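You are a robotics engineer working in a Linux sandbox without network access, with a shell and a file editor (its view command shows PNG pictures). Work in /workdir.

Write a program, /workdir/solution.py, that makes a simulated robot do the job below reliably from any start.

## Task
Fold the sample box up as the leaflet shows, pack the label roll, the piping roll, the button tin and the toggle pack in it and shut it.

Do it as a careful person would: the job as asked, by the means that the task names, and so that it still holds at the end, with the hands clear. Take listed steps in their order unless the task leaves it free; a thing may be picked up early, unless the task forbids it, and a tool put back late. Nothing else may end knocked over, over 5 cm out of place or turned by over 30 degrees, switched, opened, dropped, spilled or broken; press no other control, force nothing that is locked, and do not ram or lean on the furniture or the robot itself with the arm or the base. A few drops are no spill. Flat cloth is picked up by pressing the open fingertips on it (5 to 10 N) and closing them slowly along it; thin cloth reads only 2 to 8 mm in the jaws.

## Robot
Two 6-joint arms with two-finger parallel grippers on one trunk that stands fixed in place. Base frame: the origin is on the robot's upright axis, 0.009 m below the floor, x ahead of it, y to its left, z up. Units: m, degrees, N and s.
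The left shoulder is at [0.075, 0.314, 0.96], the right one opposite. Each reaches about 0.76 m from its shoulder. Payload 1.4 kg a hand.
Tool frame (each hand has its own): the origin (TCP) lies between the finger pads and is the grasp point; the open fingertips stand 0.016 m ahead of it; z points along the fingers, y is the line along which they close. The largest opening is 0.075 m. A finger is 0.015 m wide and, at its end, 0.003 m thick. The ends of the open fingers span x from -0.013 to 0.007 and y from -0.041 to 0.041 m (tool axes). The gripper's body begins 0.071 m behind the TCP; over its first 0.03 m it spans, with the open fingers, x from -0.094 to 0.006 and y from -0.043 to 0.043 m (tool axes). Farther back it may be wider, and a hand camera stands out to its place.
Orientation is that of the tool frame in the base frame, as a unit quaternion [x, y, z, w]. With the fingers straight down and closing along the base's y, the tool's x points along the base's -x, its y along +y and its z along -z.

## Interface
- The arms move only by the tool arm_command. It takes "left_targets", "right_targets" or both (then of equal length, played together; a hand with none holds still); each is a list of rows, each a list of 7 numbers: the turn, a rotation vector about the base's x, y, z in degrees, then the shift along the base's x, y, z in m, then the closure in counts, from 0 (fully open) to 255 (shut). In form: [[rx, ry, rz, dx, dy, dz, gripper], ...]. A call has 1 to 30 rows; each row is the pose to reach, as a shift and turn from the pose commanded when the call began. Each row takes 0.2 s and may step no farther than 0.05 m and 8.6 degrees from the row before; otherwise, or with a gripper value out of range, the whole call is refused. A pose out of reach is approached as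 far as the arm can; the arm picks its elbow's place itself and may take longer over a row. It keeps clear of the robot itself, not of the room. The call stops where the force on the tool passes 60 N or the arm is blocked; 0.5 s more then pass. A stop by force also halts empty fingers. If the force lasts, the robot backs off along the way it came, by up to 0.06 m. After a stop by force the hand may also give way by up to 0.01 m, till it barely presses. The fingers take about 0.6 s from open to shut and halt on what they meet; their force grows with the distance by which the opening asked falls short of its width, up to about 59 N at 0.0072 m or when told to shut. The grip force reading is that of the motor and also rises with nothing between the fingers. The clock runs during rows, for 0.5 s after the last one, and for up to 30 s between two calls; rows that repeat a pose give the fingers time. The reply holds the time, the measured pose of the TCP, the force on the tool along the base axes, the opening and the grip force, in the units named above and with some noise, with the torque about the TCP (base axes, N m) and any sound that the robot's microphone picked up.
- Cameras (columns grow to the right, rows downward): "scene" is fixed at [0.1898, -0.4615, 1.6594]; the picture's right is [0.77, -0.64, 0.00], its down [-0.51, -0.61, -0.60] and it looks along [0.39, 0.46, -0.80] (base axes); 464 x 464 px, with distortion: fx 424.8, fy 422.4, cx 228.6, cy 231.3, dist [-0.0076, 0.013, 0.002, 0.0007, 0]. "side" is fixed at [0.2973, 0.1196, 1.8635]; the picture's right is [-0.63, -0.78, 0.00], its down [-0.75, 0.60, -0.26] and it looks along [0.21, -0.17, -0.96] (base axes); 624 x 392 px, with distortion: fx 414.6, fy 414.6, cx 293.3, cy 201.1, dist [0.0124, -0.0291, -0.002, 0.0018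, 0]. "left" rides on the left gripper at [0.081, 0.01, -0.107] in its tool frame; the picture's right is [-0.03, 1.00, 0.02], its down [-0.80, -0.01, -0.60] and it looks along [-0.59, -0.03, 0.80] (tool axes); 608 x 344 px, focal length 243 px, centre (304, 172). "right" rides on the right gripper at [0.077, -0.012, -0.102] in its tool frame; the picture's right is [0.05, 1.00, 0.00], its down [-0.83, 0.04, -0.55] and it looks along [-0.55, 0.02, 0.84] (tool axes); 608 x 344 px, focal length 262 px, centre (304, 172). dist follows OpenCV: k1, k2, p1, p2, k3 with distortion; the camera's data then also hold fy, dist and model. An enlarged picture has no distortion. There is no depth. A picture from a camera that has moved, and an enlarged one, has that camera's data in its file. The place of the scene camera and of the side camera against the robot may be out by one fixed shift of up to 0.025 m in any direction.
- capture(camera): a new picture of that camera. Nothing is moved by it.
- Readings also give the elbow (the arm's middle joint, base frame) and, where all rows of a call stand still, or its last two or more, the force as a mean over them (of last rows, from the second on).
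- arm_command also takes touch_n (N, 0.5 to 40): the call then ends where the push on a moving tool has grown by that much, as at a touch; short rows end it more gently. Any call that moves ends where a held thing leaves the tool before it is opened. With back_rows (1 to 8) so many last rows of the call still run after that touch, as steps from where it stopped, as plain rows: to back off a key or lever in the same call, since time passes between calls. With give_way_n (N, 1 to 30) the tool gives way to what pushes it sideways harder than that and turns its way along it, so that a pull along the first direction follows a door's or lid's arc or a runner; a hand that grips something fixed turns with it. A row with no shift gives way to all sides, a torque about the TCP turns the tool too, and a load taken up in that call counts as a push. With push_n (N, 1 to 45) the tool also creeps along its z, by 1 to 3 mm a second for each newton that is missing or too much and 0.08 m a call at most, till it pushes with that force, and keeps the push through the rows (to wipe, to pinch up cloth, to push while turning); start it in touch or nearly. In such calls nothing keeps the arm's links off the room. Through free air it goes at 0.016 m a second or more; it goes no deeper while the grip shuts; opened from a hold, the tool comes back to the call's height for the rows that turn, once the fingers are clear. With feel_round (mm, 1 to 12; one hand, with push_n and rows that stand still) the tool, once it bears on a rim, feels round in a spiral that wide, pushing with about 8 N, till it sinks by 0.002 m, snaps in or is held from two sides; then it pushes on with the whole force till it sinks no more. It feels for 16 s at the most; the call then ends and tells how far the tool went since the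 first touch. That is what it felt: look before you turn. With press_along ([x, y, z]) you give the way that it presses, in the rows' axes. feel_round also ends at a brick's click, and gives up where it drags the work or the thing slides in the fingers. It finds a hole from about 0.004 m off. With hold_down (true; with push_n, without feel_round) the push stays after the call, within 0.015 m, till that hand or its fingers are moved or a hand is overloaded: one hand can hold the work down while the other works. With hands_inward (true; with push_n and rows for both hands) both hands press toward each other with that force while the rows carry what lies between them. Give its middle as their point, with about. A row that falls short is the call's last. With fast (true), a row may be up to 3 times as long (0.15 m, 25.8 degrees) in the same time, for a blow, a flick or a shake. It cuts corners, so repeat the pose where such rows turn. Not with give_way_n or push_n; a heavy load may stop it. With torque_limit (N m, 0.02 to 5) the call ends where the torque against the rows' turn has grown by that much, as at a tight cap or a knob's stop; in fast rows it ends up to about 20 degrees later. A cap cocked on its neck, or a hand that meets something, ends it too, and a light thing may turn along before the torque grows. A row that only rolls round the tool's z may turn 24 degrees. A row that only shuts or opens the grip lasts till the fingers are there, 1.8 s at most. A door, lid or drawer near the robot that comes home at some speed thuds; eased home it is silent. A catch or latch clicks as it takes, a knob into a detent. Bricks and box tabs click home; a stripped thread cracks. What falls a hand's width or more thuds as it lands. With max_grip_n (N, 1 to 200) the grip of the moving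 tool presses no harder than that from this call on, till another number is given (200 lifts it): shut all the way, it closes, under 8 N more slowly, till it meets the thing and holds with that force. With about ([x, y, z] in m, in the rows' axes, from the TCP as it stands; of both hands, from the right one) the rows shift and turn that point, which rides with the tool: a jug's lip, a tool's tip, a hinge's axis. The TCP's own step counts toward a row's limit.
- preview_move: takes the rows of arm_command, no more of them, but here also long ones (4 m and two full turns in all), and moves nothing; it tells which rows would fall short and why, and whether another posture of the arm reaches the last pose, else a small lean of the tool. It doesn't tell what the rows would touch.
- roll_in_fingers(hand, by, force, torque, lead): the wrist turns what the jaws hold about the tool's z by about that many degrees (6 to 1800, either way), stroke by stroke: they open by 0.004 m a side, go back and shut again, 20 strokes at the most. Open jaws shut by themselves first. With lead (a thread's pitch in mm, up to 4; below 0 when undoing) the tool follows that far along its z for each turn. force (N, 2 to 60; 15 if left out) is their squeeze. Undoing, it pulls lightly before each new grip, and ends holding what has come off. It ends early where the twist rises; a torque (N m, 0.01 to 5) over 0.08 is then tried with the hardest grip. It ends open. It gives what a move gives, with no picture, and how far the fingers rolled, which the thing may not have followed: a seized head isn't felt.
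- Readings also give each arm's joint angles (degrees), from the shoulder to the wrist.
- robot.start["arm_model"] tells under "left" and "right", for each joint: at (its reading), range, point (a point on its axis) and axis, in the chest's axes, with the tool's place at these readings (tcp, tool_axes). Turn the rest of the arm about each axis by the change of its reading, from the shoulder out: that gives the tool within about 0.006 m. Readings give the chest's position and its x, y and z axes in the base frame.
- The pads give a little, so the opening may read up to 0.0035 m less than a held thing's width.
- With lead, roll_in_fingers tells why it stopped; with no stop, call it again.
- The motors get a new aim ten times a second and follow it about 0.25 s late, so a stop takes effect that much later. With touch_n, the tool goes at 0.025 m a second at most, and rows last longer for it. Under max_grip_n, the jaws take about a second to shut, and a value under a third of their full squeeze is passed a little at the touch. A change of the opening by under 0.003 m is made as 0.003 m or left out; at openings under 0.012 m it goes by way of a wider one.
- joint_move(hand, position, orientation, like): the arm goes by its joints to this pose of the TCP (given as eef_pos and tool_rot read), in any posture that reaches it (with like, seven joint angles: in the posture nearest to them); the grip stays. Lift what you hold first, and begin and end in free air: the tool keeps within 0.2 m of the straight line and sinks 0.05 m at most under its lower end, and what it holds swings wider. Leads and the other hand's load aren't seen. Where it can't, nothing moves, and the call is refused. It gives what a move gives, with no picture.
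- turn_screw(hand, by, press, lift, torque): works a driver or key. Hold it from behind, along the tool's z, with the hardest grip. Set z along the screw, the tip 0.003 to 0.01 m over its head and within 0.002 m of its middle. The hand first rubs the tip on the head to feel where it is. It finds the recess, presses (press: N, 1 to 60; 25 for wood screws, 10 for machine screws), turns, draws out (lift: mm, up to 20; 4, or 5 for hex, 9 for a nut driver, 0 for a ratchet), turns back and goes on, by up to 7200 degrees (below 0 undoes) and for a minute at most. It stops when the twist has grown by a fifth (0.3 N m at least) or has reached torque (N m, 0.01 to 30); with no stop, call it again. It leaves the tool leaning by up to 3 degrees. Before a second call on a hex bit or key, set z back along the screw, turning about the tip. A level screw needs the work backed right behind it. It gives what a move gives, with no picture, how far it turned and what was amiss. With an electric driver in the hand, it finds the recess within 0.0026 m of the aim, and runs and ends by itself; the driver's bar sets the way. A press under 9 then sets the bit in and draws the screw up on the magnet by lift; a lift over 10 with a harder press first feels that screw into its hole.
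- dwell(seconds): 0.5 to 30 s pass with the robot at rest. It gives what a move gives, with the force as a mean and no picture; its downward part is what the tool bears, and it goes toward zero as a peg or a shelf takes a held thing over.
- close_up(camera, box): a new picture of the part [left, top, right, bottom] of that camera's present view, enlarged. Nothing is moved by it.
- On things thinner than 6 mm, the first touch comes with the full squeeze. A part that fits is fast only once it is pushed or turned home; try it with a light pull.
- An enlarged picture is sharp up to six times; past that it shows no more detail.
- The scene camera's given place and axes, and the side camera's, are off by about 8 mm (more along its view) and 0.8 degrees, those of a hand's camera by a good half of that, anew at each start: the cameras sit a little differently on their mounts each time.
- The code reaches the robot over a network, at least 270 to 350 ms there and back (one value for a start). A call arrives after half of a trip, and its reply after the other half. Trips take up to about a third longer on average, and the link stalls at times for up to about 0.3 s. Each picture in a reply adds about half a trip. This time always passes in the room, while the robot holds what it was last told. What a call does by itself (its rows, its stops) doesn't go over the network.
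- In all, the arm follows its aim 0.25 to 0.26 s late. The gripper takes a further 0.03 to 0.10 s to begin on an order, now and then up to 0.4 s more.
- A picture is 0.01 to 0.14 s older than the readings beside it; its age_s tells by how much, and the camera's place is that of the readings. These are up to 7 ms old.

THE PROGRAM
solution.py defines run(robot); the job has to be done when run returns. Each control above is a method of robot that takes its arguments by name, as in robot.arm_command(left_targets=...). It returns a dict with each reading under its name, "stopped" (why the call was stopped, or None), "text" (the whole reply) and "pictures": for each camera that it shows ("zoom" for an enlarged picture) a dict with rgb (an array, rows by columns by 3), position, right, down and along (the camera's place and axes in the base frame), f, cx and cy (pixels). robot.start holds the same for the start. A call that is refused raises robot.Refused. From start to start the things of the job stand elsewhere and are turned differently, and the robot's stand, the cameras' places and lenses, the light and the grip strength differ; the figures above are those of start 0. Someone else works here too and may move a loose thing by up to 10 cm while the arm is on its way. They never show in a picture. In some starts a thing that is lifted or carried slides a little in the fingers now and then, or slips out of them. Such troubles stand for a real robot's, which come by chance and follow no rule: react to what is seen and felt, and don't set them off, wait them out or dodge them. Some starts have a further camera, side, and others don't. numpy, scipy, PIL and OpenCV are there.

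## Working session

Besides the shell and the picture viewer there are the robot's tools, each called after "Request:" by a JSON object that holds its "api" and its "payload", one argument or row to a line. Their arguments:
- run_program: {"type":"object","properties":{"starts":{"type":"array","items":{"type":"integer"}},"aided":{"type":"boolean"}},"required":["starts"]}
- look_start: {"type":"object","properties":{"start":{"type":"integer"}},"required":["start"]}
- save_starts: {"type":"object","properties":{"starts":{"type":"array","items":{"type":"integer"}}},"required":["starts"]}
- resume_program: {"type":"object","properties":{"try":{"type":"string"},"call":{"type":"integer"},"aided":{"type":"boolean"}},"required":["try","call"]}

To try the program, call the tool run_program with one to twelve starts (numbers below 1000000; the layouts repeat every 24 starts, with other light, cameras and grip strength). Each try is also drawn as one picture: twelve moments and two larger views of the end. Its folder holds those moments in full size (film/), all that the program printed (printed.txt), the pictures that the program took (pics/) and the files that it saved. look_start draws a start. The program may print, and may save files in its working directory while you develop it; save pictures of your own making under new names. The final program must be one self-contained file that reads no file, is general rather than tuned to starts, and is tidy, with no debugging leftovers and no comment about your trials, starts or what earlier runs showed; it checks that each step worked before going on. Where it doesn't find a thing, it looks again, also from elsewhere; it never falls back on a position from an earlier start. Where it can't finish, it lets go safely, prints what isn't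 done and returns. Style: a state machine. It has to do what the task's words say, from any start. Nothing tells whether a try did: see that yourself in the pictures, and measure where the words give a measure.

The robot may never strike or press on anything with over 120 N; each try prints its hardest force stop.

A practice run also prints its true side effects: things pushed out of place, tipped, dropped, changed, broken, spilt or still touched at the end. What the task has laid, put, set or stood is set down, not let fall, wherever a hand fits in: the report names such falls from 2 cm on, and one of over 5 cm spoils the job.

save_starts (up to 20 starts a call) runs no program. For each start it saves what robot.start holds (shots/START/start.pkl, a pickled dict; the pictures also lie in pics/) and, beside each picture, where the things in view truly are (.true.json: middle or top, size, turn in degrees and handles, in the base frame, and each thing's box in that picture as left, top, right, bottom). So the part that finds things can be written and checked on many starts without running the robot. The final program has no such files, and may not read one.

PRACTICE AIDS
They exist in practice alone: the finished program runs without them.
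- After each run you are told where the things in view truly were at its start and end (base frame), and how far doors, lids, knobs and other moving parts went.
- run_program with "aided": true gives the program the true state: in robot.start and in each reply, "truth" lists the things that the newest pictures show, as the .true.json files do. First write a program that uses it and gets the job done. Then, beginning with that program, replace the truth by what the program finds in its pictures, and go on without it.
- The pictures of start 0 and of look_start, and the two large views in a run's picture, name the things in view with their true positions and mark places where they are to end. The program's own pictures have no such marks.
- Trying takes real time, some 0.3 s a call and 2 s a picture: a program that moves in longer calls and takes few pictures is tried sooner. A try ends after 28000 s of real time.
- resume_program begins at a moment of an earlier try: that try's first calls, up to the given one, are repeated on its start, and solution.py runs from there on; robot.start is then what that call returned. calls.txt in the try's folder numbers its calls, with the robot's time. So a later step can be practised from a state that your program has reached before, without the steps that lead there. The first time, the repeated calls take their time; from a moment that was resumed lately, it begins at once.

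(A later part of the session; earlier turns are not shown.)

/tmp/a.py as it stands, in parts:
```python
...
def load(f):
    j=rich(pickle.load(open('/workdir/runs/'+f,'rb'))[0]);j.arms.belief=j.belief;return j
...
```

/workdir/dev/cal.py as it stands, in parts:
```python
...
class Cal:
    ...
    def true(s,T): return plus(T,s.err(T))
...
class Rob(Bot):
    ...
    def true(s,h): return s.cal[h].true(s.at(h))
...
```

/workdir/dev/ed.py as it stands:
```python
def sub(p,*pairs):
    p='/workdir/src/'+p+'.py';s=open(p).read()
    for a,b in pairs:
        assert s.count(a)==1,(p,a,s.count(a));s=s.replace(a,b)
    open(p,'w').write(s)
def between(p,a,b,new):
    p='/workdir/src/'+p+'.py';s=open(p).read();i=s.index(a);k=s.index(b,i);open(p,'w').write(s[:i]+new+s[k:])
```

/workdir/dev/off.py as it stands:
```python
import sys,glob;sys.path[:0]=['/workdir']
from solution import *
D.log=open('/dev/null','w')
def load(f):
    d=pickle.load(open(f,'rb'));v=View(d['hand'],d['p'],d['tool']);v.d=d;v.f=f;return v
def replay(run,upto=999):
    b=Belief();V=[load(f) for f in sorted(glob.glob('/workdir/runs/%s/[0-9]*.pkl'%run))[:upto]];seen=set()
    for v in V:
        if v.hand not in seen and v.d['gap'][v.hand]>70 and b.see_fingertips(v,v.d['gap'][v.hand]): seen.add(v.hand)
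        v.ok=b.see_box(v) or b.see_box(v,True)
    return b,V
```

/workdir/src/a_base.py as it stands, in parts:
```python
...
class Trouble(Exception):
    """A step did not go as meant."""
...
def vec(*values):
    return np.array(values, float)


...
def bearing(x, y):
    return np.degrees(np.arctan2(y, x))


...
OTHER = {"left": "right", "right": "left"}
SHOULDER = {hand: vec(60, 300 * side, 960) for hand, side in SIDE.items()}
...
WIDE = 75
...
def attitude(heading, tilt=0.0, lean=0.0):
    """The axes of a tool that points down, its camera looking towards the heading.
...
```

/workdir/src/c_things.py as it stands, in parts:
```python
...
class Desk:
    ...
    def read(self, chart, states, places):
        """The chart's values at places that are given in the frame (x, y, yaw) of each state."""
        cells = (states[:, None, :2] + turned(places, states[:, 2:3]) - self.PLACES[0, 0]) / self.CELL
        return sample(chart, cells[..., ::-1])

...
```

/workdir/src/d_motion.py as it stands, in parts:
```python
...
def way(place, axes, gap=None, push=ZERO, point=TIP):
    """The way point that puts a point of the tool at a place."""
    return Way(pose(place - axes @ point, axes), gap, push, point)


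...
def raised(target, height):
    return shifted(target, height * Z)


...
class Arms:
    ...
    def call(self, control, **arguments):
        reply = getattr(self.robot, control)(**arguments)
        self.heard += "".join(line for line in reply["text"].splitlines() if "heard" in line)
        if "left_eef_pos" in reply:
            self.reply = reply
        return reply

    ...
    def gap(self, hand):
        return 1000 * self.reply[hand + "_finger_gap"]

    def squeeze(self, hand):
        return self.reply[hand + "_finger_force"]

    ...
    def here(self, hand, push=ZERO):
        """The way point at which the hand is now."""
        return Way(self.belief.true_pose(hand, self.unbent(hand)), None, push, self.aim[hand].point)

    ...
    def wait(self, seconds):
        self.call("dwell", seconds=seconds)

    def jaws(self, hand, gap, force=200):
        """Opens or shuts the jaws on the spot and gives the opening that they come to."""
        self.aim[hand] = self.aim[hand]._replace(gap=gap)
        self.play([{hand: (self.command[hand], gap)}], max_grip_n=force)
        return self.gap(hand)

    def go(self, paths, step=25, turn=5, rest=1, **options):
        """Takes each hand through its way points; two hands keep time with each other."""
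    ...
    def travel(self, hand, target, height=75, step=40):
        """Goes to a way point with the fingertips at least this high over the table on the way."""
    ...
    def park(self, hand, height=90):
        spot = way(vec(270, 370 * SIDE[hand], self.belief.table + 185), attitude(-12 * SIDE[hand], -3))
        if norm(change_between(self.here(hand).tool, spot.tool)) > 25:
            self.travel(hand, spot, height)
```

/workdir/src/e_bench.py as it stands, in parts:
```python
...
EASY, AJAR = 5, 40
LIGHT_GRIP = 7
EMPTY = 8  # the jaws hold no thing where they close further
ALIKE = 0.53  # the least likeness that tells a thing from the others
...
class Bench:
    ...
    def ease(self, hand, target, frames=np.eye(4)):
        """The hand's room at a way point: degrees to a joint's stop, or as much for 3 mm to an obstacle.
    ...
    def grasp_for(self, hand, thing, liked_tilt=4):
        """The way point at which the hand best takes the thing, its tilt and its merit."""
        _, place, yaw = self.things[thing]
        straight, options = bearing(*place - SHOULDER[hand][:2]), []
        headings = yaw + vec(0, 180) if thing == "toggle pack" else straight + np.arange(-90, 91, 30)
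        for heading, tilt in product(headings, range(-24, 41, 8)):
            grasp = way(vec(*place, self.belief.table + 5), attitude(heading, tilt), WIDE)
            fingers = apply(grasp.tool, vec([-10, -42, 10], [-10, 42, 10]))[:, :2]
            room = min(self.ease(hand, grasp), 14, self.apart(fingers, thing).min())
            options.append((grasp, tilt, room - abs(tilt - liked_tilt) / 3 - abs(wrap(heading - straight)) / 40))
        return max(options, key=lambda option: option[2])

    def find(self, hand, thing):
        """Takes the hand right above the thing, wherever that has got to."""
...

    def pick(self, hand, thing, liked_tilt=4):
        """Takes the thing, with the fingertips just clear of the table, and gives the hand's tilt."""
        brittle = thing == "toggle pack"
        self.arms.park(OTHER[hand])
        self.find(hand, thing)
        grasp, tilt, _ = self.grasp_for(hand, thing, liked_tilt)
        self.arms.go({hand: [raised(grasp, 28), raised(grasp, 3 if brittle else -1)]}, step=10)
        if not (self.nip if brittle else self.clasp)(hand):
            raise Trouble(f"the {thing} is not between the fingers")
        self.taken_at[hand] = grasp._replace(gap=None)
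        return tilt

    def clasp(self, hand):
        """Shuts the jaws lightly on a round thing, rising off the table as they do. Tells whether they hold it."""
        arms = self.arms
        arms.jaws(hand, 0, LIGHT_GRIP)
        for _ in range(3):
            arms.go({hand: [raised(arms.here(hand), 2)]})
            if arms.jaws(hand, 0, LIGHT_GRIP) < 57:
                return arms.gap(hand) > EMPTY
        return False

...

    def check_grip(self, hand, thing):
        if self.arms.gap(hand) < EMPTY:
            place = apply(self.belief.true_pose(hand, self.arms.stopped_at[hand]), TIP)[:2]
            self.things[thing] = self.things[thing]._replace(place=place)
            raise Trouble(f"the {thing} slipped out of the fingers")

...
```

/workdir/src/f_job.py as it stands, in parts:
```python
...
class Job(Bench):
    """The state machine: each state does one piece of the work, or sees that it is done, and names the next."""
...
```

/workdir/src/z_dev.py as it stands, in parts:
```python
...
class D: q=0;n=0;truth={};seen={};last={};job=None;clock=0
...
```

Request:
{"api": "run_program", "payload": {
  "starts": [25]
}}

```text
start 25: the program ran to its end; ended at 267 s after 113 calls; force stops 0; side effects: trim toggles broken; picture: runs/123_start25/film.png
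truly, at the start (base frame, m): sample box middle [0.499, 0.02, 0.744], turned 130.0 degrees; label roll middle [0.508, -0.382, 0.753]; sample box inside top [0.498, 0.019, 0.746], turned 130.0 degrees; piping roll middle [0.294, 0.119, 0.752]; button tin middle [0.308, -0.298, 0.753], turned -124.0 degrees; toggle pack middle [0.474, 0.224, 0.753], turned 146.0 degrees; sample box lid flap middle [0.292, -0.154, 0.744], turned to 0.0 degrees (shut 90.0, open 0.0); sample box lid middle [0.358, -0.099, 0.744], turned to 0.0 degrees (shut 90.0, open 0.0); sample box right back ear middle [0.356, 0.043, 0.744], turned to 0.0 degrees (shut 90.0, open 0.0); sample box right lid wing middle [0.291, -0.025, 0.744], turned to 0.0 degrees (shut 90.0, open 0.0); sample box right side middle [0.428, 0.104, 0.744], turned to 0.0 degrees (shut 90.0, open 0.0); sample box left lid wing middle [0.42, -0.177, 0.744], turned to 0.0 degrees (shut 90.0, open 0.0); sample box back wall middle [0.427, -0.041, 0.744], turned to -0.0 degrees (shut 90.0, open 0.0); sample box left back ear middle [0.498, -0.125, 0.744], turned to 0.0 degrees (shut 90.0, open 0.0); sample box right front ear middle [0.503, 0.167, 0.744], turned to -0.0 degrees (shut 90.0, open 0.0); sample box front wall middle [0.572, 0.082, 0.744], turned to -0.0 degrees (shut 90.0, open 0.0)
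truly, at the end (base frame, m): sample box middle [0.499, 0.02, 0.744], turned 130.0 degrees; label roll middle [0.508, -0.382, 0.753]; sample box inside top [0.498, 0.019, 0.746], turned 130.0 degrees; piping roll middle [0.294, 0.119, 0.752]; button tin middle [0.308, -0.298, 0.753], turned -124.0 degrees; toggle pack middle [0.473, 0.223, 0.753], turned 144.0 degrees; sample box lid flap middle [0.292, -0.154, 0.744], turned to 0.0 degrees (shut 90.0, open 0.0); sample box left lid wing middle [0.42, -0.177, 0.744], turned to 0.0 degrees (shut 90.0, open 0.0); sample box lid middle [0.358, -0.099, 0.744], turned to 0.0 degrees (shut 90.0, open 0.0); sample box right front ear middle [0.503, 0.167, 0.744], turned to -0.0 degrees (shut 90.0, open 0.0); sample box right side middle [0.428, 0.104, 0.744], turned to 0.0 degrees (shut 90.0, open 0.0); sample box left back ear middle [0.498, -0.125, 0.744], turned to 0.0 degrees (shut 90.0, open 0.0); sample box right back ear middle [0.356, 0.043, 0.744], turned to 0.0 degrees (shut 90.0, open 0.0); sample box right lid wing middle [0.291, -0.025, 0.744], turned to 0.0 degrees (shut 90.0, open 0.0); sample box back wall middle [0.427, -0.041, 0.744], turned to -0.0 degrees (shut 90.0, open 0.0); leaflet middle [0.698, -0.455, 0.875], turned -91.0 degrees
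truly, parts that move: sample box lid flap turns from 90 (shut) to 0 (open) degrees: 0 at the start, 0 to 0 on the way, 0 at the end; sample box lid turns from 90 (shut) to 0 (open) degrees: 0 at the start, 0 to 0 on the way, 0 at the end; sample box right back ear turns from 90 (shut) to 0 (open) degrees: 0 at the start, 0 to 0 on the way, 0 at the end; sample box right lid wing turns from 90 (shut) to 0 (open) degrees: 0 at the start, 0 to 0 on the way, 0 at the end; sample box right side turns from 90 (shut) to 0 (open) degrees: 0 at the start, 0 to 0 on the way, 0 at the end; sample box left lid wing turns from 90 (shut) to 0 (open) degrees: 0 at the start, 0 to 0 on the way, 0 at the end; sample box back wall turns from 90 (shut) to 0 (open) degrees: -0 at the start, -0 to -0 on the way, -0 at the end; sample box left back ear turns from 90 (shut) to 0 (open) degrees: 0 at the start, 0 to 0 on the way, 0 at the end
 lim 3 38.8/5 (3.5s) 39.2/2 38.4/7 38.8/3 35.2/14 32.4/5 ! 32.8/2 32.8/4 32.8/2 32.0/7 32.8/3 31.2/6 32.0/2 31.6/4 32.0/2
59  l[ 170 -113    6] g50/0 | 
60  l[ 170 -113    6] g31/11 | 
61  l[ 170 -113    6] g51/0 | 
62  l[ 170 -113    6] g31/7 | 
63  l[ 170 -113    6] g52/0 | 
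64  l[ 170 -113    6] g31/6 | 
65  l[ 170 -113    6] g53/0 | 
66  l[ 170 -113    6] g30/8 | 
67  l[ 170 -113    6] g54/0 | 
68  l[ 170 -113    6] g30/5 | 
69  l[ 170 -113    6] g55/0 | 
70  l[ 170 -113    6] g30/8 | 
71  l[ 170 -113    6] g56/0 | 
72  l[ 170 -113    6] g30/10 | 
73  l[ 170 -113    6] g50/0 | 
74  l[ 170 -113    6] g30/11 | 
75  l[ 171 -113    6] g51/0 | 
76  l[ 171 -112    5] g30/21 | 
77  l[ 171 -112    5] g52/0 | 
78  l[ 171 -112    5] g29/9 | 
79  l[ 171 -112    5] g54/0 | 
80  l[ 172 -112    5] g29/6 | 
81  l[ 172 -112    5] g54/0 | 
82  l[ 172 -112    5] g29/6 | 
83  l[ 172 -112    5] g55/0 | 
84  l[ 172 -112    5] g29/9 | 
85  l[ 172 -112    5] g56/0 | 
86  l[ 172 -112    5] g29/7 | 
87  l[ 172 -112    5] g50/0 | 
88  l[ 172 -112    5] g29/6 | 
## lim 7 31.2/11 (2.2s) 31.2/7 30.8/6 30.4/8 30.4/5 30.0/8 29.6/10 29.6/11 29.6/21 29.2/9 29.2/6 28.8/6 28.8/9 28.8/7 28.8/6
89  l[ 172 -112    5] g50/0 | 
90  l[ 172 -112    5] g28/12 | 
91  l[ 172 -112    5] g51/0 | 
92  l[ 172 -112    5] g29/8 | 
93  l[ 172 -112    5] g52/0 | 
94  l[ 172 -112    5] g28/10 | 
95  l[ 172 -112    5] g52/0 | 
96  l[ 172 -112    5] g28/12 | 
97  l[ 172 -112    5] g54/0 | 
98  l[ 172 -112    5] g29/7 | 
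99  l[ 172 -112    5] g55/0 | 
100  l[ 172 -112    5] g28/14 | 
101  l[ 172 -112    5] g56/0 | 
102  l[ 172 -112    5] g28/11 | 
103  l[ 172 -112    5] g50/0 | 
104  l[ 172 -112    5] g28/11 | 
105  l[ 172 -112    5] g52/0 | 
106  l[ 172 -112    5] g29/7 | 
107  l[ 172 -112    5] g52/0 | 
108  l[ 172 -112    5] g28/14 | 
## lim 12 28.4/12 (2.4s) 28.8/8 28.4/10 28.4/12 28.8/7 28.4/14 28.4/11 28.4/11 28.8/7 28.4/14
```

```bash
cd /workdir; python3 - <<'E'
import json,glob
for f in sorted(glob.glob('shots/*/pics/*scene*.true.json')):
    for t in (lambda j: j if isinstance(j,list) else j.get('things',j.get('truth',[])))(json.load(open(f))):
        if t['name'] in('toggle pack',): print(f.split('/')[1],t.get('size'),end='; ')
E
ls runs/123_start25/state*; grep -n "THINGS\|THING_RADIUS" src/c_things.py | head
cat > src/z_exp.py <<'E'
def exp(job):
    arms=job.arms
    h='left' if job.things['toggle pack'].place[1]>0 else 'right'
    job.find(h,'toggle pack');s=job.things['toggle pack'];job.things['toggle pack']=s._replace(yaw=s.yaw+90);grasp=job.grasp_for(h,'toggle pack')[0]
    arms.travel(h,raised(grasp,40))
    arms.go({h:[raised(grasp,28),raised(grasp,3)]},step=10);arms.heard=''
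    for lim,n in ((3,25),(7,25)):
        out=[]
        for i in range(n):
            if out or lim>3: arms.jaws(h,75-i%3)
            t=D.clock;b=arms.jaws(h,0,lim);out.append('%.1f/%.0f'%(b,arms.squeeze(h)))
            if 'crack' in arms.heard: out.append('!');arms.heard=''
        print('lim',lim,*out)
    out=[]
    for lim in (12,16,20,22,24,26,28,31,34,38,42,48,55):
        b=arms.jaws(h,0,lim);arms.wait(2);out.append('%d:%.1f/%.1f'%(lim,arms.gap(h),arms.squeeze(h)))
        if 'crack' in arms.heard: break
    print(*out,arms.heard)
Job.exp=exp
E
./build "resume='123_start25/state26',ticks=1,state='exp'"; grep -n "^Sighting" src/c_things.py
```

```text
0 [0.06, 0.04, 0.022]; 1 [0.058, 0.039, 0.02]; 10 [0.058, 0.04, 0.02]; 11 [0.062, 0.042, 0.019]; 2 [0.058, 0.039, 0.019]; 3 [0.066, 0.045, 0.021]; 4 [0.062, 0.042, 0.02]; 5 [0.06, 0.041, 0.019]; 6 [0.057, 0.039, 0.019]; 7 [0.059, 0.04, 0.019]; 8 [0.063, 0.043, 0.019]; 9 [0.062, 0.042, 0.022]; runs/123_start25/state0
runs/123_start25/state108
runs/123_start25/state26
3:THINGS = ("label roll", "piping roll", "button tin", "toggle pack")
4:THING_HEIGHT, THING_RADIUS, TABLE_HALF_WIDTH = 20, 35, 615
6:Sighting = namedtuple("Sighting", "likeness place yaw")
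```

Request:
{"api": "resume_program", "payload": {
  "try": "123_start25",
  "call": 26
}}

```text
start 25: the program ran to its end; ended at 368 s after 134 calls; force stops 0; side effects: trim toggles broken; picture: runs/124_start25/film.png
truly, at the start (base frame, m): sample box middle [0.499, 0.02, 0.744], turned 130.0 degrees; label roll middle [0.508, -0.382, 0.753]; sample box inside top [0.498, 0.019, 0.746], turned 130.0 degrees; piping roll middle [0.294, 0.119, 0.752]; button tin middle [0.308, -0.298, 0.753], turned -124.0 degrees; toggle pack middle [0.474, 0.224, 0.753], turned 146.0 degrees; sample box lid flap middle [0.292, -0.154, 0.744], turned to 0.0 degrees (shut 90.0, open 0.0); sample box lid middle [0.358, -0.099, 0.744], turned to 0.0 degrees (shut 90.0, open 0.0); sample box right back ear middle [0.356, 0.043, 0.744], turned to 0.0 degrees (shut 90.0, open 0.0); sample box right lid wing middle [0.291, -0.025, 0.744], turned to 0.0 degrees (shut 90.0, open 0.0); sample box right side middle [0.428, 0.104, 0.744], turned to 0.0 degrees (shut 90.0, open 0.0); sample box left lid wing middle [0.42, -0.177, 0.744], turned to 0.0 degrees (shut 90.0, open 0.0); sample box back wall middle [0.427, -0.041, 0.744], turned to -0.0 degrees (shut 90.0, open 0.0); sample box left back ear middle [0.498, -0.125, 0.744], turned to 0.0 degrees (shut 90.0, open 0.0); sample box right front ear middle [0.503, 0.167, 0.744], turned to -0.0 degrees (shut 90.0, open 0.0); sample box front wall middle [0.572, 0.082, 0.744], turned to -0.0 degrees (shut 90.0, open 0.0)
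truly, at the end (base frame, m): sample box middle [0.499, 0.02, 0.744], turned 130.0 degrees; label roll middle [0.508, -0.382, 0.753]; sample box inside top [0.498, 0.019, 0.746], turned 130.0 degrees; piping roll middle [0.294, 0.119, 0.752]; button tin middle [0.308, -0.298, 0.753], turned -124.0 degrees; toggle pack middle [0.473, 0.221, 0.753], turned 144.0 degrees; sample box lid flap middle [0.292, -0.154, 0.744], turned to 0.0 degrees (shut 90.0, open 0.0); sample box left lid wing middle [0.42, -0.177, 0.744], turned to 0.0 degrees (shut 90.0, open 0.0); sample box lid middle [0.358, -0.099, 0.744], turned to 0.0 degrees (shut 90.0, open 0.0); sample box right front ear middle [0.503, 0.167, 0.744], turned to -0.0 degrees (shut 90.0, open 0.0); sample box right side middle [0.428, 0.104, 0.744], turned to 0.0 degrees (shut 90.0, open 0.0); sample box left back ear middle [0.498, -0.125, 0.744], turned to 0.0 degrees (shut 90.0, open 0.0); sample box right back ear middle [0.356, 0.043, 0.744], turned to 0.0 degrees (shut 90.0, open 0.0); sample box right lid wing middle [0.291, -0.025, 0.744], turned to 0.0 degrees (shut 90.0, open 0.0); sample box back wall middle [0.427, -0.041, 0.744], turned to -0.0 degrees (shut 90.0, open 0.0); leaflet middle [0.698, -0.455, 0.875], turned -91.0 degrees
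truly, parts that move: sample box lid flap turns from 90 (shut) to 0 (open) degrees: 0 at the start, 0 to 0 on the way, 0 at the end; sample box lid turns from 90 (shut) to 0 (open) degrees: 0 at the start, 0 to 0 on the way, 0 at the end; sample box right back ear turns from 90 (shut) to 0 (open) degrees: 0 at the start, 0 to 0 on the way, 0 at the end; sample box right lid wing turns from 90 (shut) to 0 (open) degrees: 0 at the start, 0 to 0 on the way, 0 at the end; sample box right side turns from 90 (shut) to 0 (open) degrees: 0 at the start, 0 to 0 on the way, 0 at the end; sample box left lid wing turns from 90 (shut) to 0 (open) degrees: 0 at the start, 0 to 0 on the way, 0 at the end; sample box back wall turns from 90 (shut) to 0 (open) degrees: -0 at the start, -0 to -0 on the way, -0 at the end; sample box left back ear turns from 90 (shut) to 0 (open) degrees: 0 at the start, 0 to 0 on the way, 0 at the end
lim 3 56.8/6 56.8/6 55.2/14 48.8/18 ! 46.4/3 47.2/5 46.4/21 45.6/15 46.8/3 46.0/7 46.8/4 46.4/5 46.4/7 46.0/5 45.6/6 45.6/6 46.4/3 45.6/6 44.8/20 44.8/6 44.8/6 44.8/6 44.0/7 44.0/6 43.6/22
lim 7 43.2/11 43.2/10 43.6/7 43.2/9 43.6/7 43.6/6 43.2/9 43.2/9 43.2/17 43.2/9 43.6/7 43.6/6 43.2/9 43.2/9 43.6/6 43.2/9 43.2/10 43.6/7 43.2/10 43.2/10 43.6/7 43.2/10 43.2/9 43.2/18 43.6/7
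12:43.2/9.4 16:42.8/15.4 20:42.0/17.8 22:42.0/18.5 24:40.0/19.5 26:36.0/22.1 28:33.6/23.7 31:30.4/26.9 34:27.2/33.7 38:27.2/33.6 42:27.2/33.4 48:27.2/45.2 55:27.2/56.4
```

```bash
cd /workdir
cat > src/z_exp.py <<'E'
def exp(job):
    arms=job.arms
    h='left' if job.things['toggle pack'].place[1]>0 else 'right'
    job.find(h,'toggle pack');grasp=job.grasp_for(h,'toggle pack')[0]
    arms.go({h:[raised(grasp,28),raised(grasp,3)]},step=10);arms.heard=''
    def G(c,n=1,**k):
        t=D.clock;r=arms.call('arm_command',**{h+'_targets':[[0,0,0,0,0,0,c]]*n},**k);s='%.1f/%.1f(%.1f)'%(arms.gap(h),arms.squeeze(h),D.clock-t)
        if 'crack' in arms.heard: s+='!';arms.heard=''
        return s
    first=None
    for c in range(108,140):
        out=[]
        for i in range(1 if first is None else 6):
            G(c-16);out.append(G(c))
        if arms.squeeze(h)>0.5 and first is None: first=c;print(arms.reply['text'][-300:])
        print(c,'%.2f'%(75*(1-c/255)),*out,end='\n' if first else '; ')
        if first and c>first+7: break
Job.exp=exp
E
./build "resume='123_start25/state26',ticks=1,state='exp'"
```

```text
(no output)
```

Request:
{"api": "resume_program", "payload": {
  "try": "123_start25",
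  "call": 26
}}

```text
start 25: the program ran to its end; ended at 271 s after 134 calls; force stops 0; side effects: trim toggles broken; picture: runs/125_start25/film.png
truly, at the start (base frame, m): sample box middle [0.499, 0.02, 0.744], turned 130.0 degrees; label roll middle [0.508, -0.382, 0.753]; sample box inside top [0.498, 0.019, 0.746], turned 130.0 degrees; piping roll middle [0.294, 0.119, 0.752]; button tin middle [0.308, -0.298, 0.753], turned -124.0 degrees; toggle pack middle [0.474, 0.224, 0.753], turned 146.0 degrees; sample box lid flap middle [0.292, -0.154, 0.744], turned to 0.0 degrees (shut 90.0, open 0.0); sample box lid middle [0.358, -0.099, 0.744], turned to 0.0 degrees (shut 90.0, open 0.0); sample box right back ear middle [0.356, 0.043, 0.744], turned to 0.0 degrees (shut 90.0, open 0.0); sample box right lid wing middle [0.291, -0.025, 0.744], turned to 0.0 degrees (shut 90.0, open 0.0); sample box right side middle [0.428, 0.104, 0.744], turned to 0.0 degrees (shut 90.0, open 0.0); sample box left lid wing middle [0.42, -0.177, 0.744], turned to 0.0 degrees (shut 90.0, open 0.0); sample box back wall middle [0.427, -0.041, 0.744], turned to -0.0 degrees (shut 90.0, open 0.0); sample box left back ear middle [0.498, -0.125, 0.744], turned to 0.0 degrees (shut 90.0, open 0.0); sample box right front ear middle [0.503, 0.167, 0.744], turned to -0.0 degrees (shut 90.0, open 0.0); sample box front wall middle [0.572, 0.082, 0.744], turned to -0.0 degrees (shut 90.0, open 0.0)
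truly, at the end (base frame, m): sample box middle [0.499, 0.02, 0.744], turned 130.0 degrees; label roll middle [0.508, -0.382, 0.753]; sample box inside top [0.498, 0.019, 0.746], turned 130.0 degrees; piping roll middle [0.294, 0.119, 0.752]; button tin middle [0.308, -0.298, 0.753], turned -124.0 degrees; toggle pack middle [0.473, 0.223, 0.753], turned 144.0 degrees; sample box lid flap middle [0.292, -0.154, 0.744], turned to 0.0 degrees (shut 90.0, open 0.0); sample box left lid wing middle [0.42, -0.177, 0.744], turned to 0.0 degrees (shut 90.0, open 0.0); sample box lid middle [0.358, -0.099, 0.744], turned to 0.0 degrees (shut 90.0, open 0.0); sample box right front ear middle [0.503, 0.167, 0.744], turned to -0.0 degrees (shut 90.0, open 0.0); sample box right side middle [0.428, 0.104, 0.744], turned to 0.0 degrees (shut 90.0, open 0.0); sample box left back ear middle [0.498, -0.125, 0.744], turned to 0.0 degrees (shut 90.0, open 0.0); sample box right back ear middle [0.356, 0.043, 0.744], turned to 0.0 degrees (shut 90.0, open 0.0); sample box right lid wing middle [0.291, -0.025, 0.744], turned to 0.0 degrees (shut 90.0, open 0.0); sample box back wall middle [0.427, -0.041, 0.744], turned to -0.0 degrees (shut 90.0, open 0.0); leaflet middle [0.698, -0.455, 0.875], turned -91.0 degrees
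truly, parts that move: sample box lid flap turns from 90 (shut) to 0 (open) degrees: 0 at the start, 0 to 0 on the way, 0 at the end; sample box lid turns from 90 (shut) to 0 (open) degrees: 0 at the start, 0 to 0 on the way, 0 at the end; sample box right back ear turns from 90 (shut) to 0 (open) degrees: 0 at the start, 0 to 0 on the way, 0 at the end; sample box right lid wing turns from 90 (shut) to 0 (open) degrees: 0 at the start, 0 to 0 on the way, 0 at the end; sample box right side turns from 90 (shut) to 0 (open) degrees: 0 at the start, 0 to 0 on the way, 0 at the end; sample box left lid wing turns from 90 (shut) to 0 (open) degrees: 0 at the start, 0 to 0 on the way, 0 at the end; sample box back wall turns from 90 (shut) to 0 (open) degrees: -0 at the start, -0 to -0 on the way, -0 at the end; sample box left back ear turns from 90 (shut) to 0 (open) degrees: 0 at the start, 0 to 0 on the way, 0 at the end
108 43.24 42.8/0.1(1.1); 109 42.94 42.8/0.0(1.2); 110 42.65 42.8/0.1(1.1); 111 42.35 42.8/0.0(1.2); 112 42.06 41.6/0.1(1.1); 113 41.76 41.6/0.1(1.0); 114 41.47 41.6/0.1(1.2); 115 41.18 40.8/0.1(1.3); 116 40.88 40.8/0.1(1.2); 117 40.59 40.8/0.1(1.3); 118 40.29 39.6/0.0(1.2); 119 40.00 39.6/0.1(1.4); 120 39.71 39.6/0.1(1.0); 121 39.41 39.6/0.1(1.2); ap: 0.0
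right_finger_force: 39.9
right_joint angles: [-14.3, 10.8, 0.0, 104.0, 75.3, 90.6, -13.8]
right_elbow: [0.127, -0.3171, 1.2189]
left joints allow a turn about the tool's z of: [100.0, -140.0]
chest position: [-0.0002, 0.0, 0.96]
chest axes: [[1.0, 0.0, 0.0], [0.0, 1.0, 0.0], [0.0, 0.0, 1.0]]
122 39.12 39.2/1.7(1.0)
123 38.82 38.0/8.3(1.4) 39.2/1.0(5.8) 39.2/0.7(1.0) 39.2/0.3(5.8) 39.2/0.4(5.8) 39.2/0.2(1.1)
124 38.53 38.8/2.2(1.0) 39.2/1.3(5.8) 37.6/8.9(1.4) 38.8/0.9(1.1) 39.2/0.3(5.8) 39.2/0.3(5.8)
125 38.24 38.4/2.1(1.1) 38.4/0.0(1.9)! 38.4/0.0(1.0) 38.4/0.1(1.3) 38.4/0.0(1.2) 38.4/0.0(1.2)
126 37.94 37.6/0.0(1.2) 37.6/0.1(1.1) 37.6/0.1(1.3) 37.6/0.1(1.3) 37.6/0.1(1.2) 37.6/0.1(1.2)
127 37.65 37.6/0.1(1.1) 37.6/0.1(1.2) 37.6/0.1(1.1) 37.6/0.0(1.2) 37.6/0.1(1.1) 37.6/0.2(1.0)
128 37.35 37.6/0.1(1.0) 37.6/0.1(1.2) 37.6/0.1(1.1) 37.6/0.2(1.3) 37.6/0.1(1.0) 37.6/0.1(1.2)
129 37.06 37.6/0.0(1.2) 37.6/0.0(1.2) 37.6/0.0(1.2) 37.6/0.1(1.2) 37.6/0.1(1.1) 37.6/0.1(1.2)
130 36.76 36.4/0.1(1.2) 36.4/0.1(1.5) 36.4/0.1(1.2) 36.4/0.2(1.3) 36.4/0.1(1.1) 36.4/0.0(1.4)
```

```bash
cd /workdir
cat > src/z_exp.py <<'E'
def exp(job):
    arms=job.arms
    h='left' if job.things['toggle pack'].place[1]>0 else 'right'
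    job.find(h,'toggle pack');grasp=job.grasp_for(h,'toggle pack')[0]._replace(gap=None)
    arms.go({h:[raised(grasp,28),raised(grasp,3)]},step=10);arms.heard=''
    for i in range(14):
        arms.jaws(h,50+i%3);out=[]
        for press in (24,20,16,12,8,4,0):
            arms.go({h:[raised(grasp,-5)._replace(push=-press*Z)]},step=6);g=arms.gap(h)
            arms.jaws(h,0,7.9);out.append('%.0f>%.1f/%.0f'%(g,arms.gap(h),arms.squeeze(h)))
            if 'crack' in arms.heard: out.append('!');arms.heard=''
        arms.go({h:[raised(grasp,-1)]},step=6)
        print(*out,'%.1f/%.0f'%(arms.gap(h),arms.squeeze(h)))
        arms.go({h:[raised(grasp,-4)]},step=6)
Job.exp=exp
E
./build "resume='123_start25/state26',ticks=1,state='exp'"
```

```text
(no output)
```

Request:
{"api": "resume_program", "payload": {
  "try": "123_start25",
  "call": 26
}}

```text
start 25: the program ran to its end; ended at 462 s after 249 calls; force stops 0; side effects: none; picture: runs/126_start25/film.png
truly, at the start (base frame, m): sample box middle [0.499, 0.02, 0.744], turned 130.0 degrees; label roll middle [0.508, -0.382, 0.753]; sample box inside top [0.498, 0.019, 0.746], turned 130.0 degrees; piping roll middle [0.294, 0.119, 0.752]; button tin middle [0.308, -0.298, 0.753], turned -124.0 degrees; toggle pack middle [0.474, 0.224, 0.753], turned 146.0 degrees; sample box lid flap middle [0.292, -0.154, 0.744], turned to 0.0 degrees (shut 90.0, open 0.0); sample box lid middle [0.358, -0.099, 0.744], turned to 0.0 degrees (shut 90.0, open 0.0); sample box right back ear middle [0.356, 0.043, 0.744], turned to 0.0 degrees (shut 90.0, open 0.0); sample box right lid wing middle [0.291, -0.025, 0.744], turned to 0.0 degrees (shut 90.0, open 0.0); sample box right side middle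 [0.428, 0.104, 0.744], turned to 0.0 degrees (shut 90.0, open 0.0); sample box left lid wing middle [0.42, -0.177, 0.744], turned to 0.0 degrees (shut 90.0, open 0.0); sample box back wall middle [0.427, -0.041, 0.744], turned to -0.0 degrees (shut 90.0, open 0.0); sample box left back ear middle [0.498, -0.125, 0.744], turned to 0.0 degrees (shut 90.0, open 0.0); sample box right front ear middle [0.503, 0.167, 0.744], turned to -0.0 degrees (shut 90.0, open 0.0); sample box front wall middle [0.572, 0.082, 0.744], turned to -0.0 degrees (shut 90.0, open 0.0)
truly, at the end (base frame, m): sample box middle [0.499, 0.02, 0.744], turned 130.0 degrees; label roll middle [0.508, -0.382, 0.753]; sample box inside top [0.498, 0.019, 0.746], turned 130.0 degrees; piping roll middle [0.294, 0.119, 0.752]; button tin middle [0.308, -0.298, 0.753], turned -124.0 degrees; toggle pack middle [0.463, 0.231, 0.753], turned 144.0 degrees; sample box lid flap middle [0.292, -0.154, 0.744], turned to 0.0 degrees (shut 90.0, open 0.0); sample box left lid wing middle [0.42, -0.177, 0.744], turned to 0.0 degrees (shut 90.0, open 0.0); sample box lid middle [0.358, -0.099, 0.744], turned to 0.0 degrees (shut 90.0, open 0.0); sample box right front ear middle [0.503, 0.167, 0.744], turned to -0.0 degrees (shut 90.0, open 0.0); sample box right side middle [0.428, 0.104, 0.744], turned to 0.0 degrees (shut 90.0, open 0.0); sample box left back ear middle [0.498, -0.125, 0.744], turned to 0.0 degrees (shut 90.0, open 0.0); sample box right back ear middle [0.356, 0.043, 0.744], turned to 0.0 degrees (shut 90.0, open 0.0); sample box right lid wing middle [0.291, -0.025, 0.744], turned to 0.0 degrees (shut 90.0, open 0.0); sample box back wall middle [0.427, -0.041, 0.744], turned to -0.0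 degrees (shut 90.0, open 0.0); leaflet middle [0.698, -0.455, 0.875], turned -91.0 degrees
truly, parts that move: sample box lid flap turns from 90 (shut) to 0 (open) degrees: 0 at the start, 0 to 0 on the way, 0 at the end; sample box lid turns from 90 (shut) to 0 (open) degrees: 0 at the start, 0 to 0 on the way, 0 at the end; sample box right back ear turns from 90 (shut) to 0 (open) degrees: 0 at the start, 0 to 0 on the way, 0 at the end; sample box right lid wing turns from 90 (shut) to 0 (open) degrees: 0 at the start, 0 to 0 on the way, 0 at the end; sample box right side turns from 90 (shut) to 0 (open) degrees: 0 at the start, 0 to 0 on the way, 0 at the end; sample box left lid wing turns from 90 (shut) to 0 (open) degrees: 0 at the start, 0 to 0 on the way, 0 at the end; sample box back wall turns from 90 (shut) to 0 (open) degrees: -0 at the start, -0 to -0 on the way, -0 at the end; sample box left back ear turns from 90 (shut) to 0 (open) degrees: 0 at the start, 0 to 0 on the way, 0 at the end
50>42.0/12 41>40.8/5 38>38.4/10 38>38.4/9 38>38.4/8 38>38.4/8 38>38.4/8 38.4/9
51>39.6/11 39>39.2/8 38>38.4/5 38>38.4/5 38>38.4/5 38>38.4/5 38>38.4/5 38.4/5
52>48.8/11 48>48.0/8 48>48.0/7 48>47.6/6 48>38.4/10 38>38.4/9 38>38.4/9 38.4/9
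50>42.4/12 41>41.2/6 41>41.2/6 38>38.4/9 38>38.4/8 38>38.4/8 38>38.4/8 38.4/8
51>38.0/5 38>38.0/5 38>38.0/6 38>38.0/6 38>38.0/6 38>38.0/5 38>38.0/6 38.0/6
52>39.2/11 38>38.4/8 38>38.4/8 38>38.4/8 38>38.4/8 38>38.0/6 38>38.0/6 38.0/6
50>37.2/6 37>37.2/5 37>37.2/7 37>37.2/6 37>37.2/7 37>37.2/6 37>37.2/7 37.2/6
51>38.0/11 38>37.6/8 38>37.6/8 38>37.6/7 38>37.6/8 38>37.6/7 37>37.2/8 37.2/8
52>42.8/12 43>42.8/11 42>42.4/8 42>42.0/7 37>37.2/11 37>37.2/11 37>36.8/10 36.8/10
50>38.4/11 38>37.6/7 38>37.6/7 38>37.6/7 38>37.6/6 37>37.2/5 37>37.2/5 37.2/5
51>38.4/11 38>37.6/8 38>37.6/8 38>37.6/7 38>37.6/6 37>37.2/5 37>37.2/5 37.2/6
52>37.6/12 37>37.2/8 37>37.2/8 37>37.2/8 37>37.2/8 37>37.2/8 37>37.2/8 37.2/8
50>38.8/11 38>37.6/5 38>37.6/6 38>37.6/6 38>37.6/6 38>37.6/6 36>36.0/7 36.0/6
51>48.0/9 47>47.2/6 47>47.2/5 44>44.0/5 36>36.0/10 36>35.6/10 36>35.6/9 35.6/10
```

```bash
cd /workdir; cat /tmp/a.py; cat dev/dry.py | head -40; sed -n 1,200p src/a_base.py | grep -A3 "^def " | grep -v "^--" | grep -E '^def|"""' | cut -c1-150; grep -n "def loosen" -A6 src/b_box.py
```

```text
import sys;sys.path[:0]=['/workdir']
from solution import *
def load(f):
    j=rich(pickle.load(open('/workdir/runs/'+f,'rb'))[0]);j.arms.belief=j.belief;return j
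if __name__=='__main__':
  for f,h,st in(('102_start0/state347','right',('right wing',1,24)),('102_start0/state71','right',('right side',1,16)),('102_start7/state70','right',('left side',1,8))):
    try: j=load(f)
    except Exception as e: print(e);continue
    for tilt in (0,8,16,24):
        w=framed(j.belief.box,crease_way(*st[:2],tilt,8,-3.5,56,36,4));q=joints_for(h,w.tool)
        raw=np.degrees(levers(h,q,w.point)@w.push/JOINT_STIFFNESS);g=giving(h,q,w)
        print(f,tilt,q,raw,g,change_between(w.tool,chain(h,q+g*(1+FLEX))[0]))
# offline dry run of the job from a dumped state with an ideal robot and no vision: python3 dev/dry.py run/stateN [state] [ticks]
import sys;sys.path[:0]=['/workdir/dev']
from off import *
import solution as S
class Fake:
    Refused=KeyError
    def __init__(s,a): s.a=a;s.T={h:a.read(h) for h in SIDE};s.g={h:75 for h in SIDE};s.rows=0
    def r(s):
        d=dict(text='heard: click, click',stopped=None,clock=s.rows*.2)
        for h in SIDE: d.update({h+'_eef_pos':s.T[h][:3,3]/1000,h+'_tool_rot':Rotation.from_matrix(s.T[h][:3,:3]).as_quat(),h+'_finger_gap':s.g[h]/1000,h+'_finger_force':5})
        return d
    def arm_command(s,**k):
        w=S.where()
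        for h in SIDE:
            if h+'_targets' in k: s.T[h]=s.a.aim[h].tool;s.g[h]=max(s.a.aim[h].gap,45 if w[:3] in('pic','cla','nip','put','cre','con') else 10 if w[:10]=='fold_front' else 3);n=len(k[h+'_targets'])
        s.rows+=n+3;return s.r()
    def dwell(s,seconds): s.rows+=5*seconds;return s.r()
_go=Arms.commands_for
HP=np.concatenate([np.linspace(a,b,8) for s_ in(1,-1) for a,b in[((0,41*s_,16),(-55,43*s_,-37)),((-55,43*s_,-37),(-95,45*s_,-55)),((6,41*s_,16),(6,43*s_,-70)),((-95,45*s_,-55),(-95,0,-55)),((-95,45*s_,-55),(-95,45*s_,-110)),((100,22*s_,-95),(0,22*s_,-110)),((100,22*s_,-95),(100,0,-125))]])
CL={}
def cf(s,hand,aims):
    b=s.belief
    if b.angle('back wall')>30:
        w=S.where();P=edge_points(panel_poses(b.box,b.mean[4:]),slice(None));P=np.r_[P[P[:,2]>b.table+55],[[0,0,0]]]
        for a in aims:
            Q=np.r_[apply(b.true_pose(hand,a.tool),HP*[1,1,1])];d=min(norm(P[:,None]-Q,axis=-1).min(),(norm(P[:,None]-balls_of(hand,a.tool),axis=-1)-BALL_RADII).min())
            CL[hand[0]+':'+w]=min(CL.get(hand[0]+':'+w,99),d)
    return _go(s,hand,aims)
Arms.commands_for=cf
def dry(f,state=None,ticks=80):
    j,st,*_=pickle.load(open('/workdir/runs/'+f,'rb'));j=rich(j);j.packed=j.__dict__.get('packed') or {};j.__dict__.setdefault('flat_strokes',Counter());j.__dict__.setdefault('taken_at',{});j.arms.belief=j.belief;j.arms.robot=Fake(j.arms);st=state or st;out=[]
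    def look(s,h): s.belief.cov*=.01
    Bench.look=look;Belief.see_box=lambda *a,**k:True;Bench.view=lambda s,h:None;S.sight=lambda b,v,t,*a:j.things[t];Bench.find=lambda s,h,t:s.arms.travel(h,raised(s.grasp_for(h,t)[0],50))
    for i in range(ticks):
        p=j.belief.mean[[0,1,3]].copy()
        try: n=getattr(j,st)()
        except Trouble as e:
            import traceback;out.append('TROUBLE %s %s'%(e,[f'{t.name}:{t.lineno}' for t in traceback.extract_tb(e.__traceback__)[1:-2]]));break
        q=j.belief.mean[[0,1,3]]
        if norm(p-q)>1: out.append('%s%s'%(st[-9:],np.round([*q[:2],wrap(q[2])]).astype(int)))
def vec(*values):
def unit(v):
def dot(a, b):
def sin(angle):
def cos(angle):
def bearing(x, y):
def wrap(angle):
def rot(turn):
    """The matrix of a rotation vector."""
def turn_of(matrix):
def pose(place, axes=np.eye(3)):
def flat_pose(x, y, z, yaw):
    """One or many level poses."""
def apply(frame, points):
def nudge(frame, change):
    """The frame shifted by change[:3] and turned on the spot by change[3:]."""
def change_between(start, end):
def blend(start, end, part):
def strides(start, end, step, turn):
    """How many steps of at most this length and turn lie between two poses."""
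def chain(hand, joints):
    """The tool's pose, and a point on the axis and the axis of each joint."""
def wrist_of(hand, tool):
    """The wrist's place from the shoulder, its level direction from there, and the link and the hinge that bear it."""
def joints_for(hand, tool):
    """The joint angles for one or many poses of the tool; beyond the arm's reach the elbow's is negative."""
def slack(hand, tool):
    """How far the joints stay from their stops, with 3 mm of spare reach as a degree; negative out of reach."""
def balls_of(hand, tool):
    """The middles of the balls that cover the wrist's motor, the forearm's end, the gripper and its camera."""
def space_between(left, right):
    """How far the arms stay apart with their tools at these poses."""
def levers(hand, joints, point):
    """The torque on each joint (N m) per newton at a point of the tool, one row a joint."""
def weight_torques(hand, joints):
def attitude(heading, tilt=0.0, lean=0.0):
    """The axes of a tool that points down, its camera looking towards the heading.
250:    def loosen(self, shift, turn):
251-        """The box may have slid by about this much."""
252-        self.cov[self.PLANAR, self.PLANAR] += np.square([shift, shift, turn])
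253-
254-    def unsettle(self, folds, spread):
255-        """Those of these folds that have been bent may have given by about this much."""
256-        for fold in folds:
```

```bash
cd /workdir && grep -n "def turned" -A4 src/*.py | cut -c1-150; grep -n "def optimise" -A14 src/c_things.py | cut -c1-150; grep -n "def attitude" -A8 src/a_base.py; python3 - <<'E'
import sys;sys.path[:0]=['dev']
from ed import *
between('e_bench','    def pick(self','    def clasp(self','''    def pick(self, hand, thing, liked_tilt=4):
        """Takes the thing, with the fingertips right down at the table, and gives the hand's tilt."""
        self.arms.park(OTHER[hand])
        self.find(hand, thing)
        grasp, tilt, _ = self.grasp_for(hand, thing, liked_tilt)
        self.arms.go({hand: [raised(grasp, 28), raised(grasp, 3)]}, step=10)
        grasp = raised(grasp, 0)._replace(gap=None)
        if not (self.nip if thing == "toggle pack" else self.clasp)(hand, grasp):
            raise Trouble(f"the {thing} is not between the fingers")
        self.taken_at[hand] = grasp
        return tilt

''')
between('e_bench','    def clasp(self','    def check_grip','''    def clasp(self, hand, grasp):
        """Shuts the jaws lightly on a round thing, rising off the table as they do. Tells whether they hold it."""
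        arms = self.arms
        arms.go({hand: [raised(grasp, -1)]})
        arms.jaws(hand, 0, LIGHT_GRIP)
        for _ in range(3):
            arms.go({hand: [raised(arms.here(hand), 2)]})
            if arms.jaws(hand, 0, LIGHT_GRIP) < 57:
                return arms.gap(hand) > EMPTY
        return False

    def nip(self, hand, grasp):
        """Shuts the jaws on a frail carton, braked by the table, for a soft first touch. Tells whether they hold it."""
        arms = self.arms
        braking = [raised(grasp, -5)._replace(push=-press * Z) for press in np.linspace(BRAKE, 0, 56)]
        arms.jaws(hand, 53, LIGHT_GRIP)
        arms.go({hand: [braking[-1], braking[0]]}, step=6)
        arms.jaws(hand, 0, BRAKED_GRIP)
        arms.go({hand: braking})
        return EMPTY < arms.jaws(hand, 0, LIGHT_GRIP) < 49

''')
sub('e_bench',('LIGHT_GRIP = 7\n','LIGHT_GRIP, BRAKED_GRIP, BRAKE = 7, 7.9, 25\n'),
('''            grasp = way(vec(*place, self.belief.table + 5), attitude(heading, tilt), WIDE)
''','''            grasp = way(vec(*place, self.belief.table + 5), attitude(heading, tilt), WIDE, -BRAKE * frail * Z)
'''),
('''        straight, options = bearing(*place - SHOULDER[hand][:2]), []
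        headings = yaw + vec(0, 180) if thing == "toggle pack" else''','''        straight, frail, options = bearing(*place - SHOULDER[hand][:2]), thing == "toggle pack", []
        headings = yaw + vec(0, 180) if frail else'''))
E
cat dev/ed.py; sed -n '/def pick/,/def check_grip/p' src/e_bench.py | head -20
```

```text
src/c_things.py:14:def turned(places, yaw):
src/c_things.py-15-    x, y = np.moveaxis(places, -1, 0)
src/c_things.py-16-    return np.stack([x * cos(yaw) - y * sin(yaw), x * sin(yaw) + y * cos(yaw)], -1)
src/c_things.py-17-
src/c_things.py-18-
102:def optimise(score, centre, spread, count=400, rounds=8):
103-    """A state that scores highly, found by drawing ever closer round the best ones so far."""
104-    random = np.random.default_rng(0)
105-    states = centre + spread * random.uniform(-1, 1, (10 * count, len(centre)))
106-    for shrink in 0.25 * 0.6 ** np.arange(rounds):
107-        best = states[np.argsort(score(states))[-count // 10:]]
108-        states = np.r_[best, best.repeat(10, 0) + shrink * spread * random.normal(size=(count, len(centre)))]
109-    return best[-1]
110-
111-
112-def off_stand(stand, places):
113-    return outside_box(turned(places - stand[..., :2], -stand[..., 2]) - (0, 200), (210, 200))
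114-
115-
116-class Desk:
193:def attitude(heading, tilt=0.0, lean=0.0):
194-    """The axes of a tool that points down, its camera looking towards the heading.
195-
196-    With tilt the fingers point that way too; with lean they point to the left of it.
197-    """
198-    return rot(heading * Z) @ rot(lean * X) @ rot(-tilt * Y) @ FINGERS_DOWN
199-
200-
def sub(p,*pairs):
    p='/workdir/src/'+p+'.py';s=open(p).read()
    for a,b in pairs:
        assert s.count(a)==1,(p,a,s.count(a));s=s.replace(a,b)
    open(p,'w').write(s)
def between(p,a,b,new):
    p='/workdir/src/'+p+'.py';s=open(p).read();i=s.index(a);k=s.index(b,i);open(p,'w').write(s[:i]+new+s[k:])
    def pick(self, hand, thing, liked_tilt=4):
        """Takes the thing, with the fingertips right down at the table, and gives the hand's tilt."""
        self.arms.park(OTHER[hand])
        self.find(hand, thing)
        grasp, tilt, _ = self.grasp_for(hand, thing, liked_tilt)
        self.arms.go({hand: [raised(grasp, 28), raised(grasp, 3)]}, step=10)
        grasp = raised(grasp, 0)._replace(gap=None)
        if not (self.nip if thing == "toggle pack" else self.clasp)(hand, grasp):
            raise Trouble(f"the {thing} is not between the fingers")
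        self.taken_at[hand] = grasp
        return tilt

    def clasp(self, hand, grasp):
        """Shuts the jaws lightly on a round thing, rising off the table as they do. Tells whether they hold it."""
        arms = self.arms
        arms.go({hand: [raised(grasp, -1)]})
        arms.jaws(hand, 0, LIGHT_GRIP)
        for _ in range(3):
            arms.go({hand: [raised(arms.here(hand), 2)]})
            if arms.jaws(hand, 0, LIGHT_GRIP) < 57:
```

```bash
cd /workdir && python3 - <<'E'
import sys;sys.path[:0]=['dev']
from ed import *
sub('e_bench',('''        arms.jaws(hand, 53, LIGHT_GRIP)
''','''        braking = [target for target in braking[:-1] if self.ease(hand, target) > 0] + braking[-1:]
        arms.jaws(hand, 53, LIGHT_GRIP)
'''))
E
: > src/z_exp.py; ./build "ticks=1"; cat > /tmp/b.py <<'E'
exec(open('/tmp/a.py').read().split("if __name__")[0])
import glob
for d in sorted(glob.glob('/workdir/runs/11[78]_start*')):
    L=[l.split() for l in open(d+'/log.txt') if l.startswith('==')]
    out=[]
    for st in('clear_table','fold_sides'):
        n=[l[2] for l in L if l[1]==st][0];j=load(d.split('/')[-1]+'/state'+n)
        p=j.things['toggle pack'].place;h='left' if p[1]>0 else 'right'
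        g,t,m=j.grasp_for(h,'toggle pack')
        out+=[p.round(),t,round(m),[int(j.ease(h,raised(g,-5)._replace(push=-f*Z))) for f in(25,15,5,0)]]
    print(d[-2:],*out)
E
python3 /tmp/b.py
```

```text
24 [578. 356.] 24 6 [19, 19, 19, 19] [517. 389.] 8 13 [18, 18, 18, 18]
26 [ 198. -351.] -16 -22 [-16, -7, 0, 0] [ 300. -355.] -16 6 [12, 18, 25, 29]
29 [ 335. -236.] 0 10 [11, 16, 22, 26] [ 332. -299.] 0 10 [11, 16, 22, 26]
30 [ 390. -307.] 0 11 [41, 41, 41, 52] [ 390. -307.] 0 11 [41, 41, 41, 52]
32 [370. 155.] 0 12 [17, 17, 17, 40] [370. 359.] 0 12 [13, 13, 13, 37]
34 [ 414. -203.] 0 13 [29, 29, 29, 29] [ 351. -300.] 0 13 [17, 22, 28, 31]
35 [ 347. -252.] 0 11 [29, 34, 36, 43] [ 346. -300.] 0 13 [16, 21, 26, 30]
30 [ 391. -307.] 0 11 [41, 41, 41, 52] [ 391. -307.] 0 11 [41, 41, 41, 52]
34 [ 413. -203.] 0 13 [30, 30, 30, 30] [ 353. -300.] 0 13 [18, 23, 28, 32]
48 [577. 354.] 24 6 [20, 20, 20, 20] [518. 382.] 8 13 [18, 18, 18, 18]
49 [465. 223.] 0 12 [25, 25, 25, 25] [465. 360.] 0 13 [26, 26, 26, 26]
50 [ 199. -350.] -24 -22 [-13, -3, 6, 6] [ 301. -354.] -16 6 [13, 18, 26, 29]
51 [ 525. -165.] 8 11 [14, 14, 14, 14] [ 413. -297.] 0 13 [38, 43, 43, 43]
52 [401. 255.] 0 12 [34, 39, 44, 47] [398. 360.] 0 13 [32, 37, 42, 45]
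53 [ 334. -238.] 0 10 [11, 16, 22, 25] [ 329. -298.] -8 10 [16, 21, 28, 31]
```

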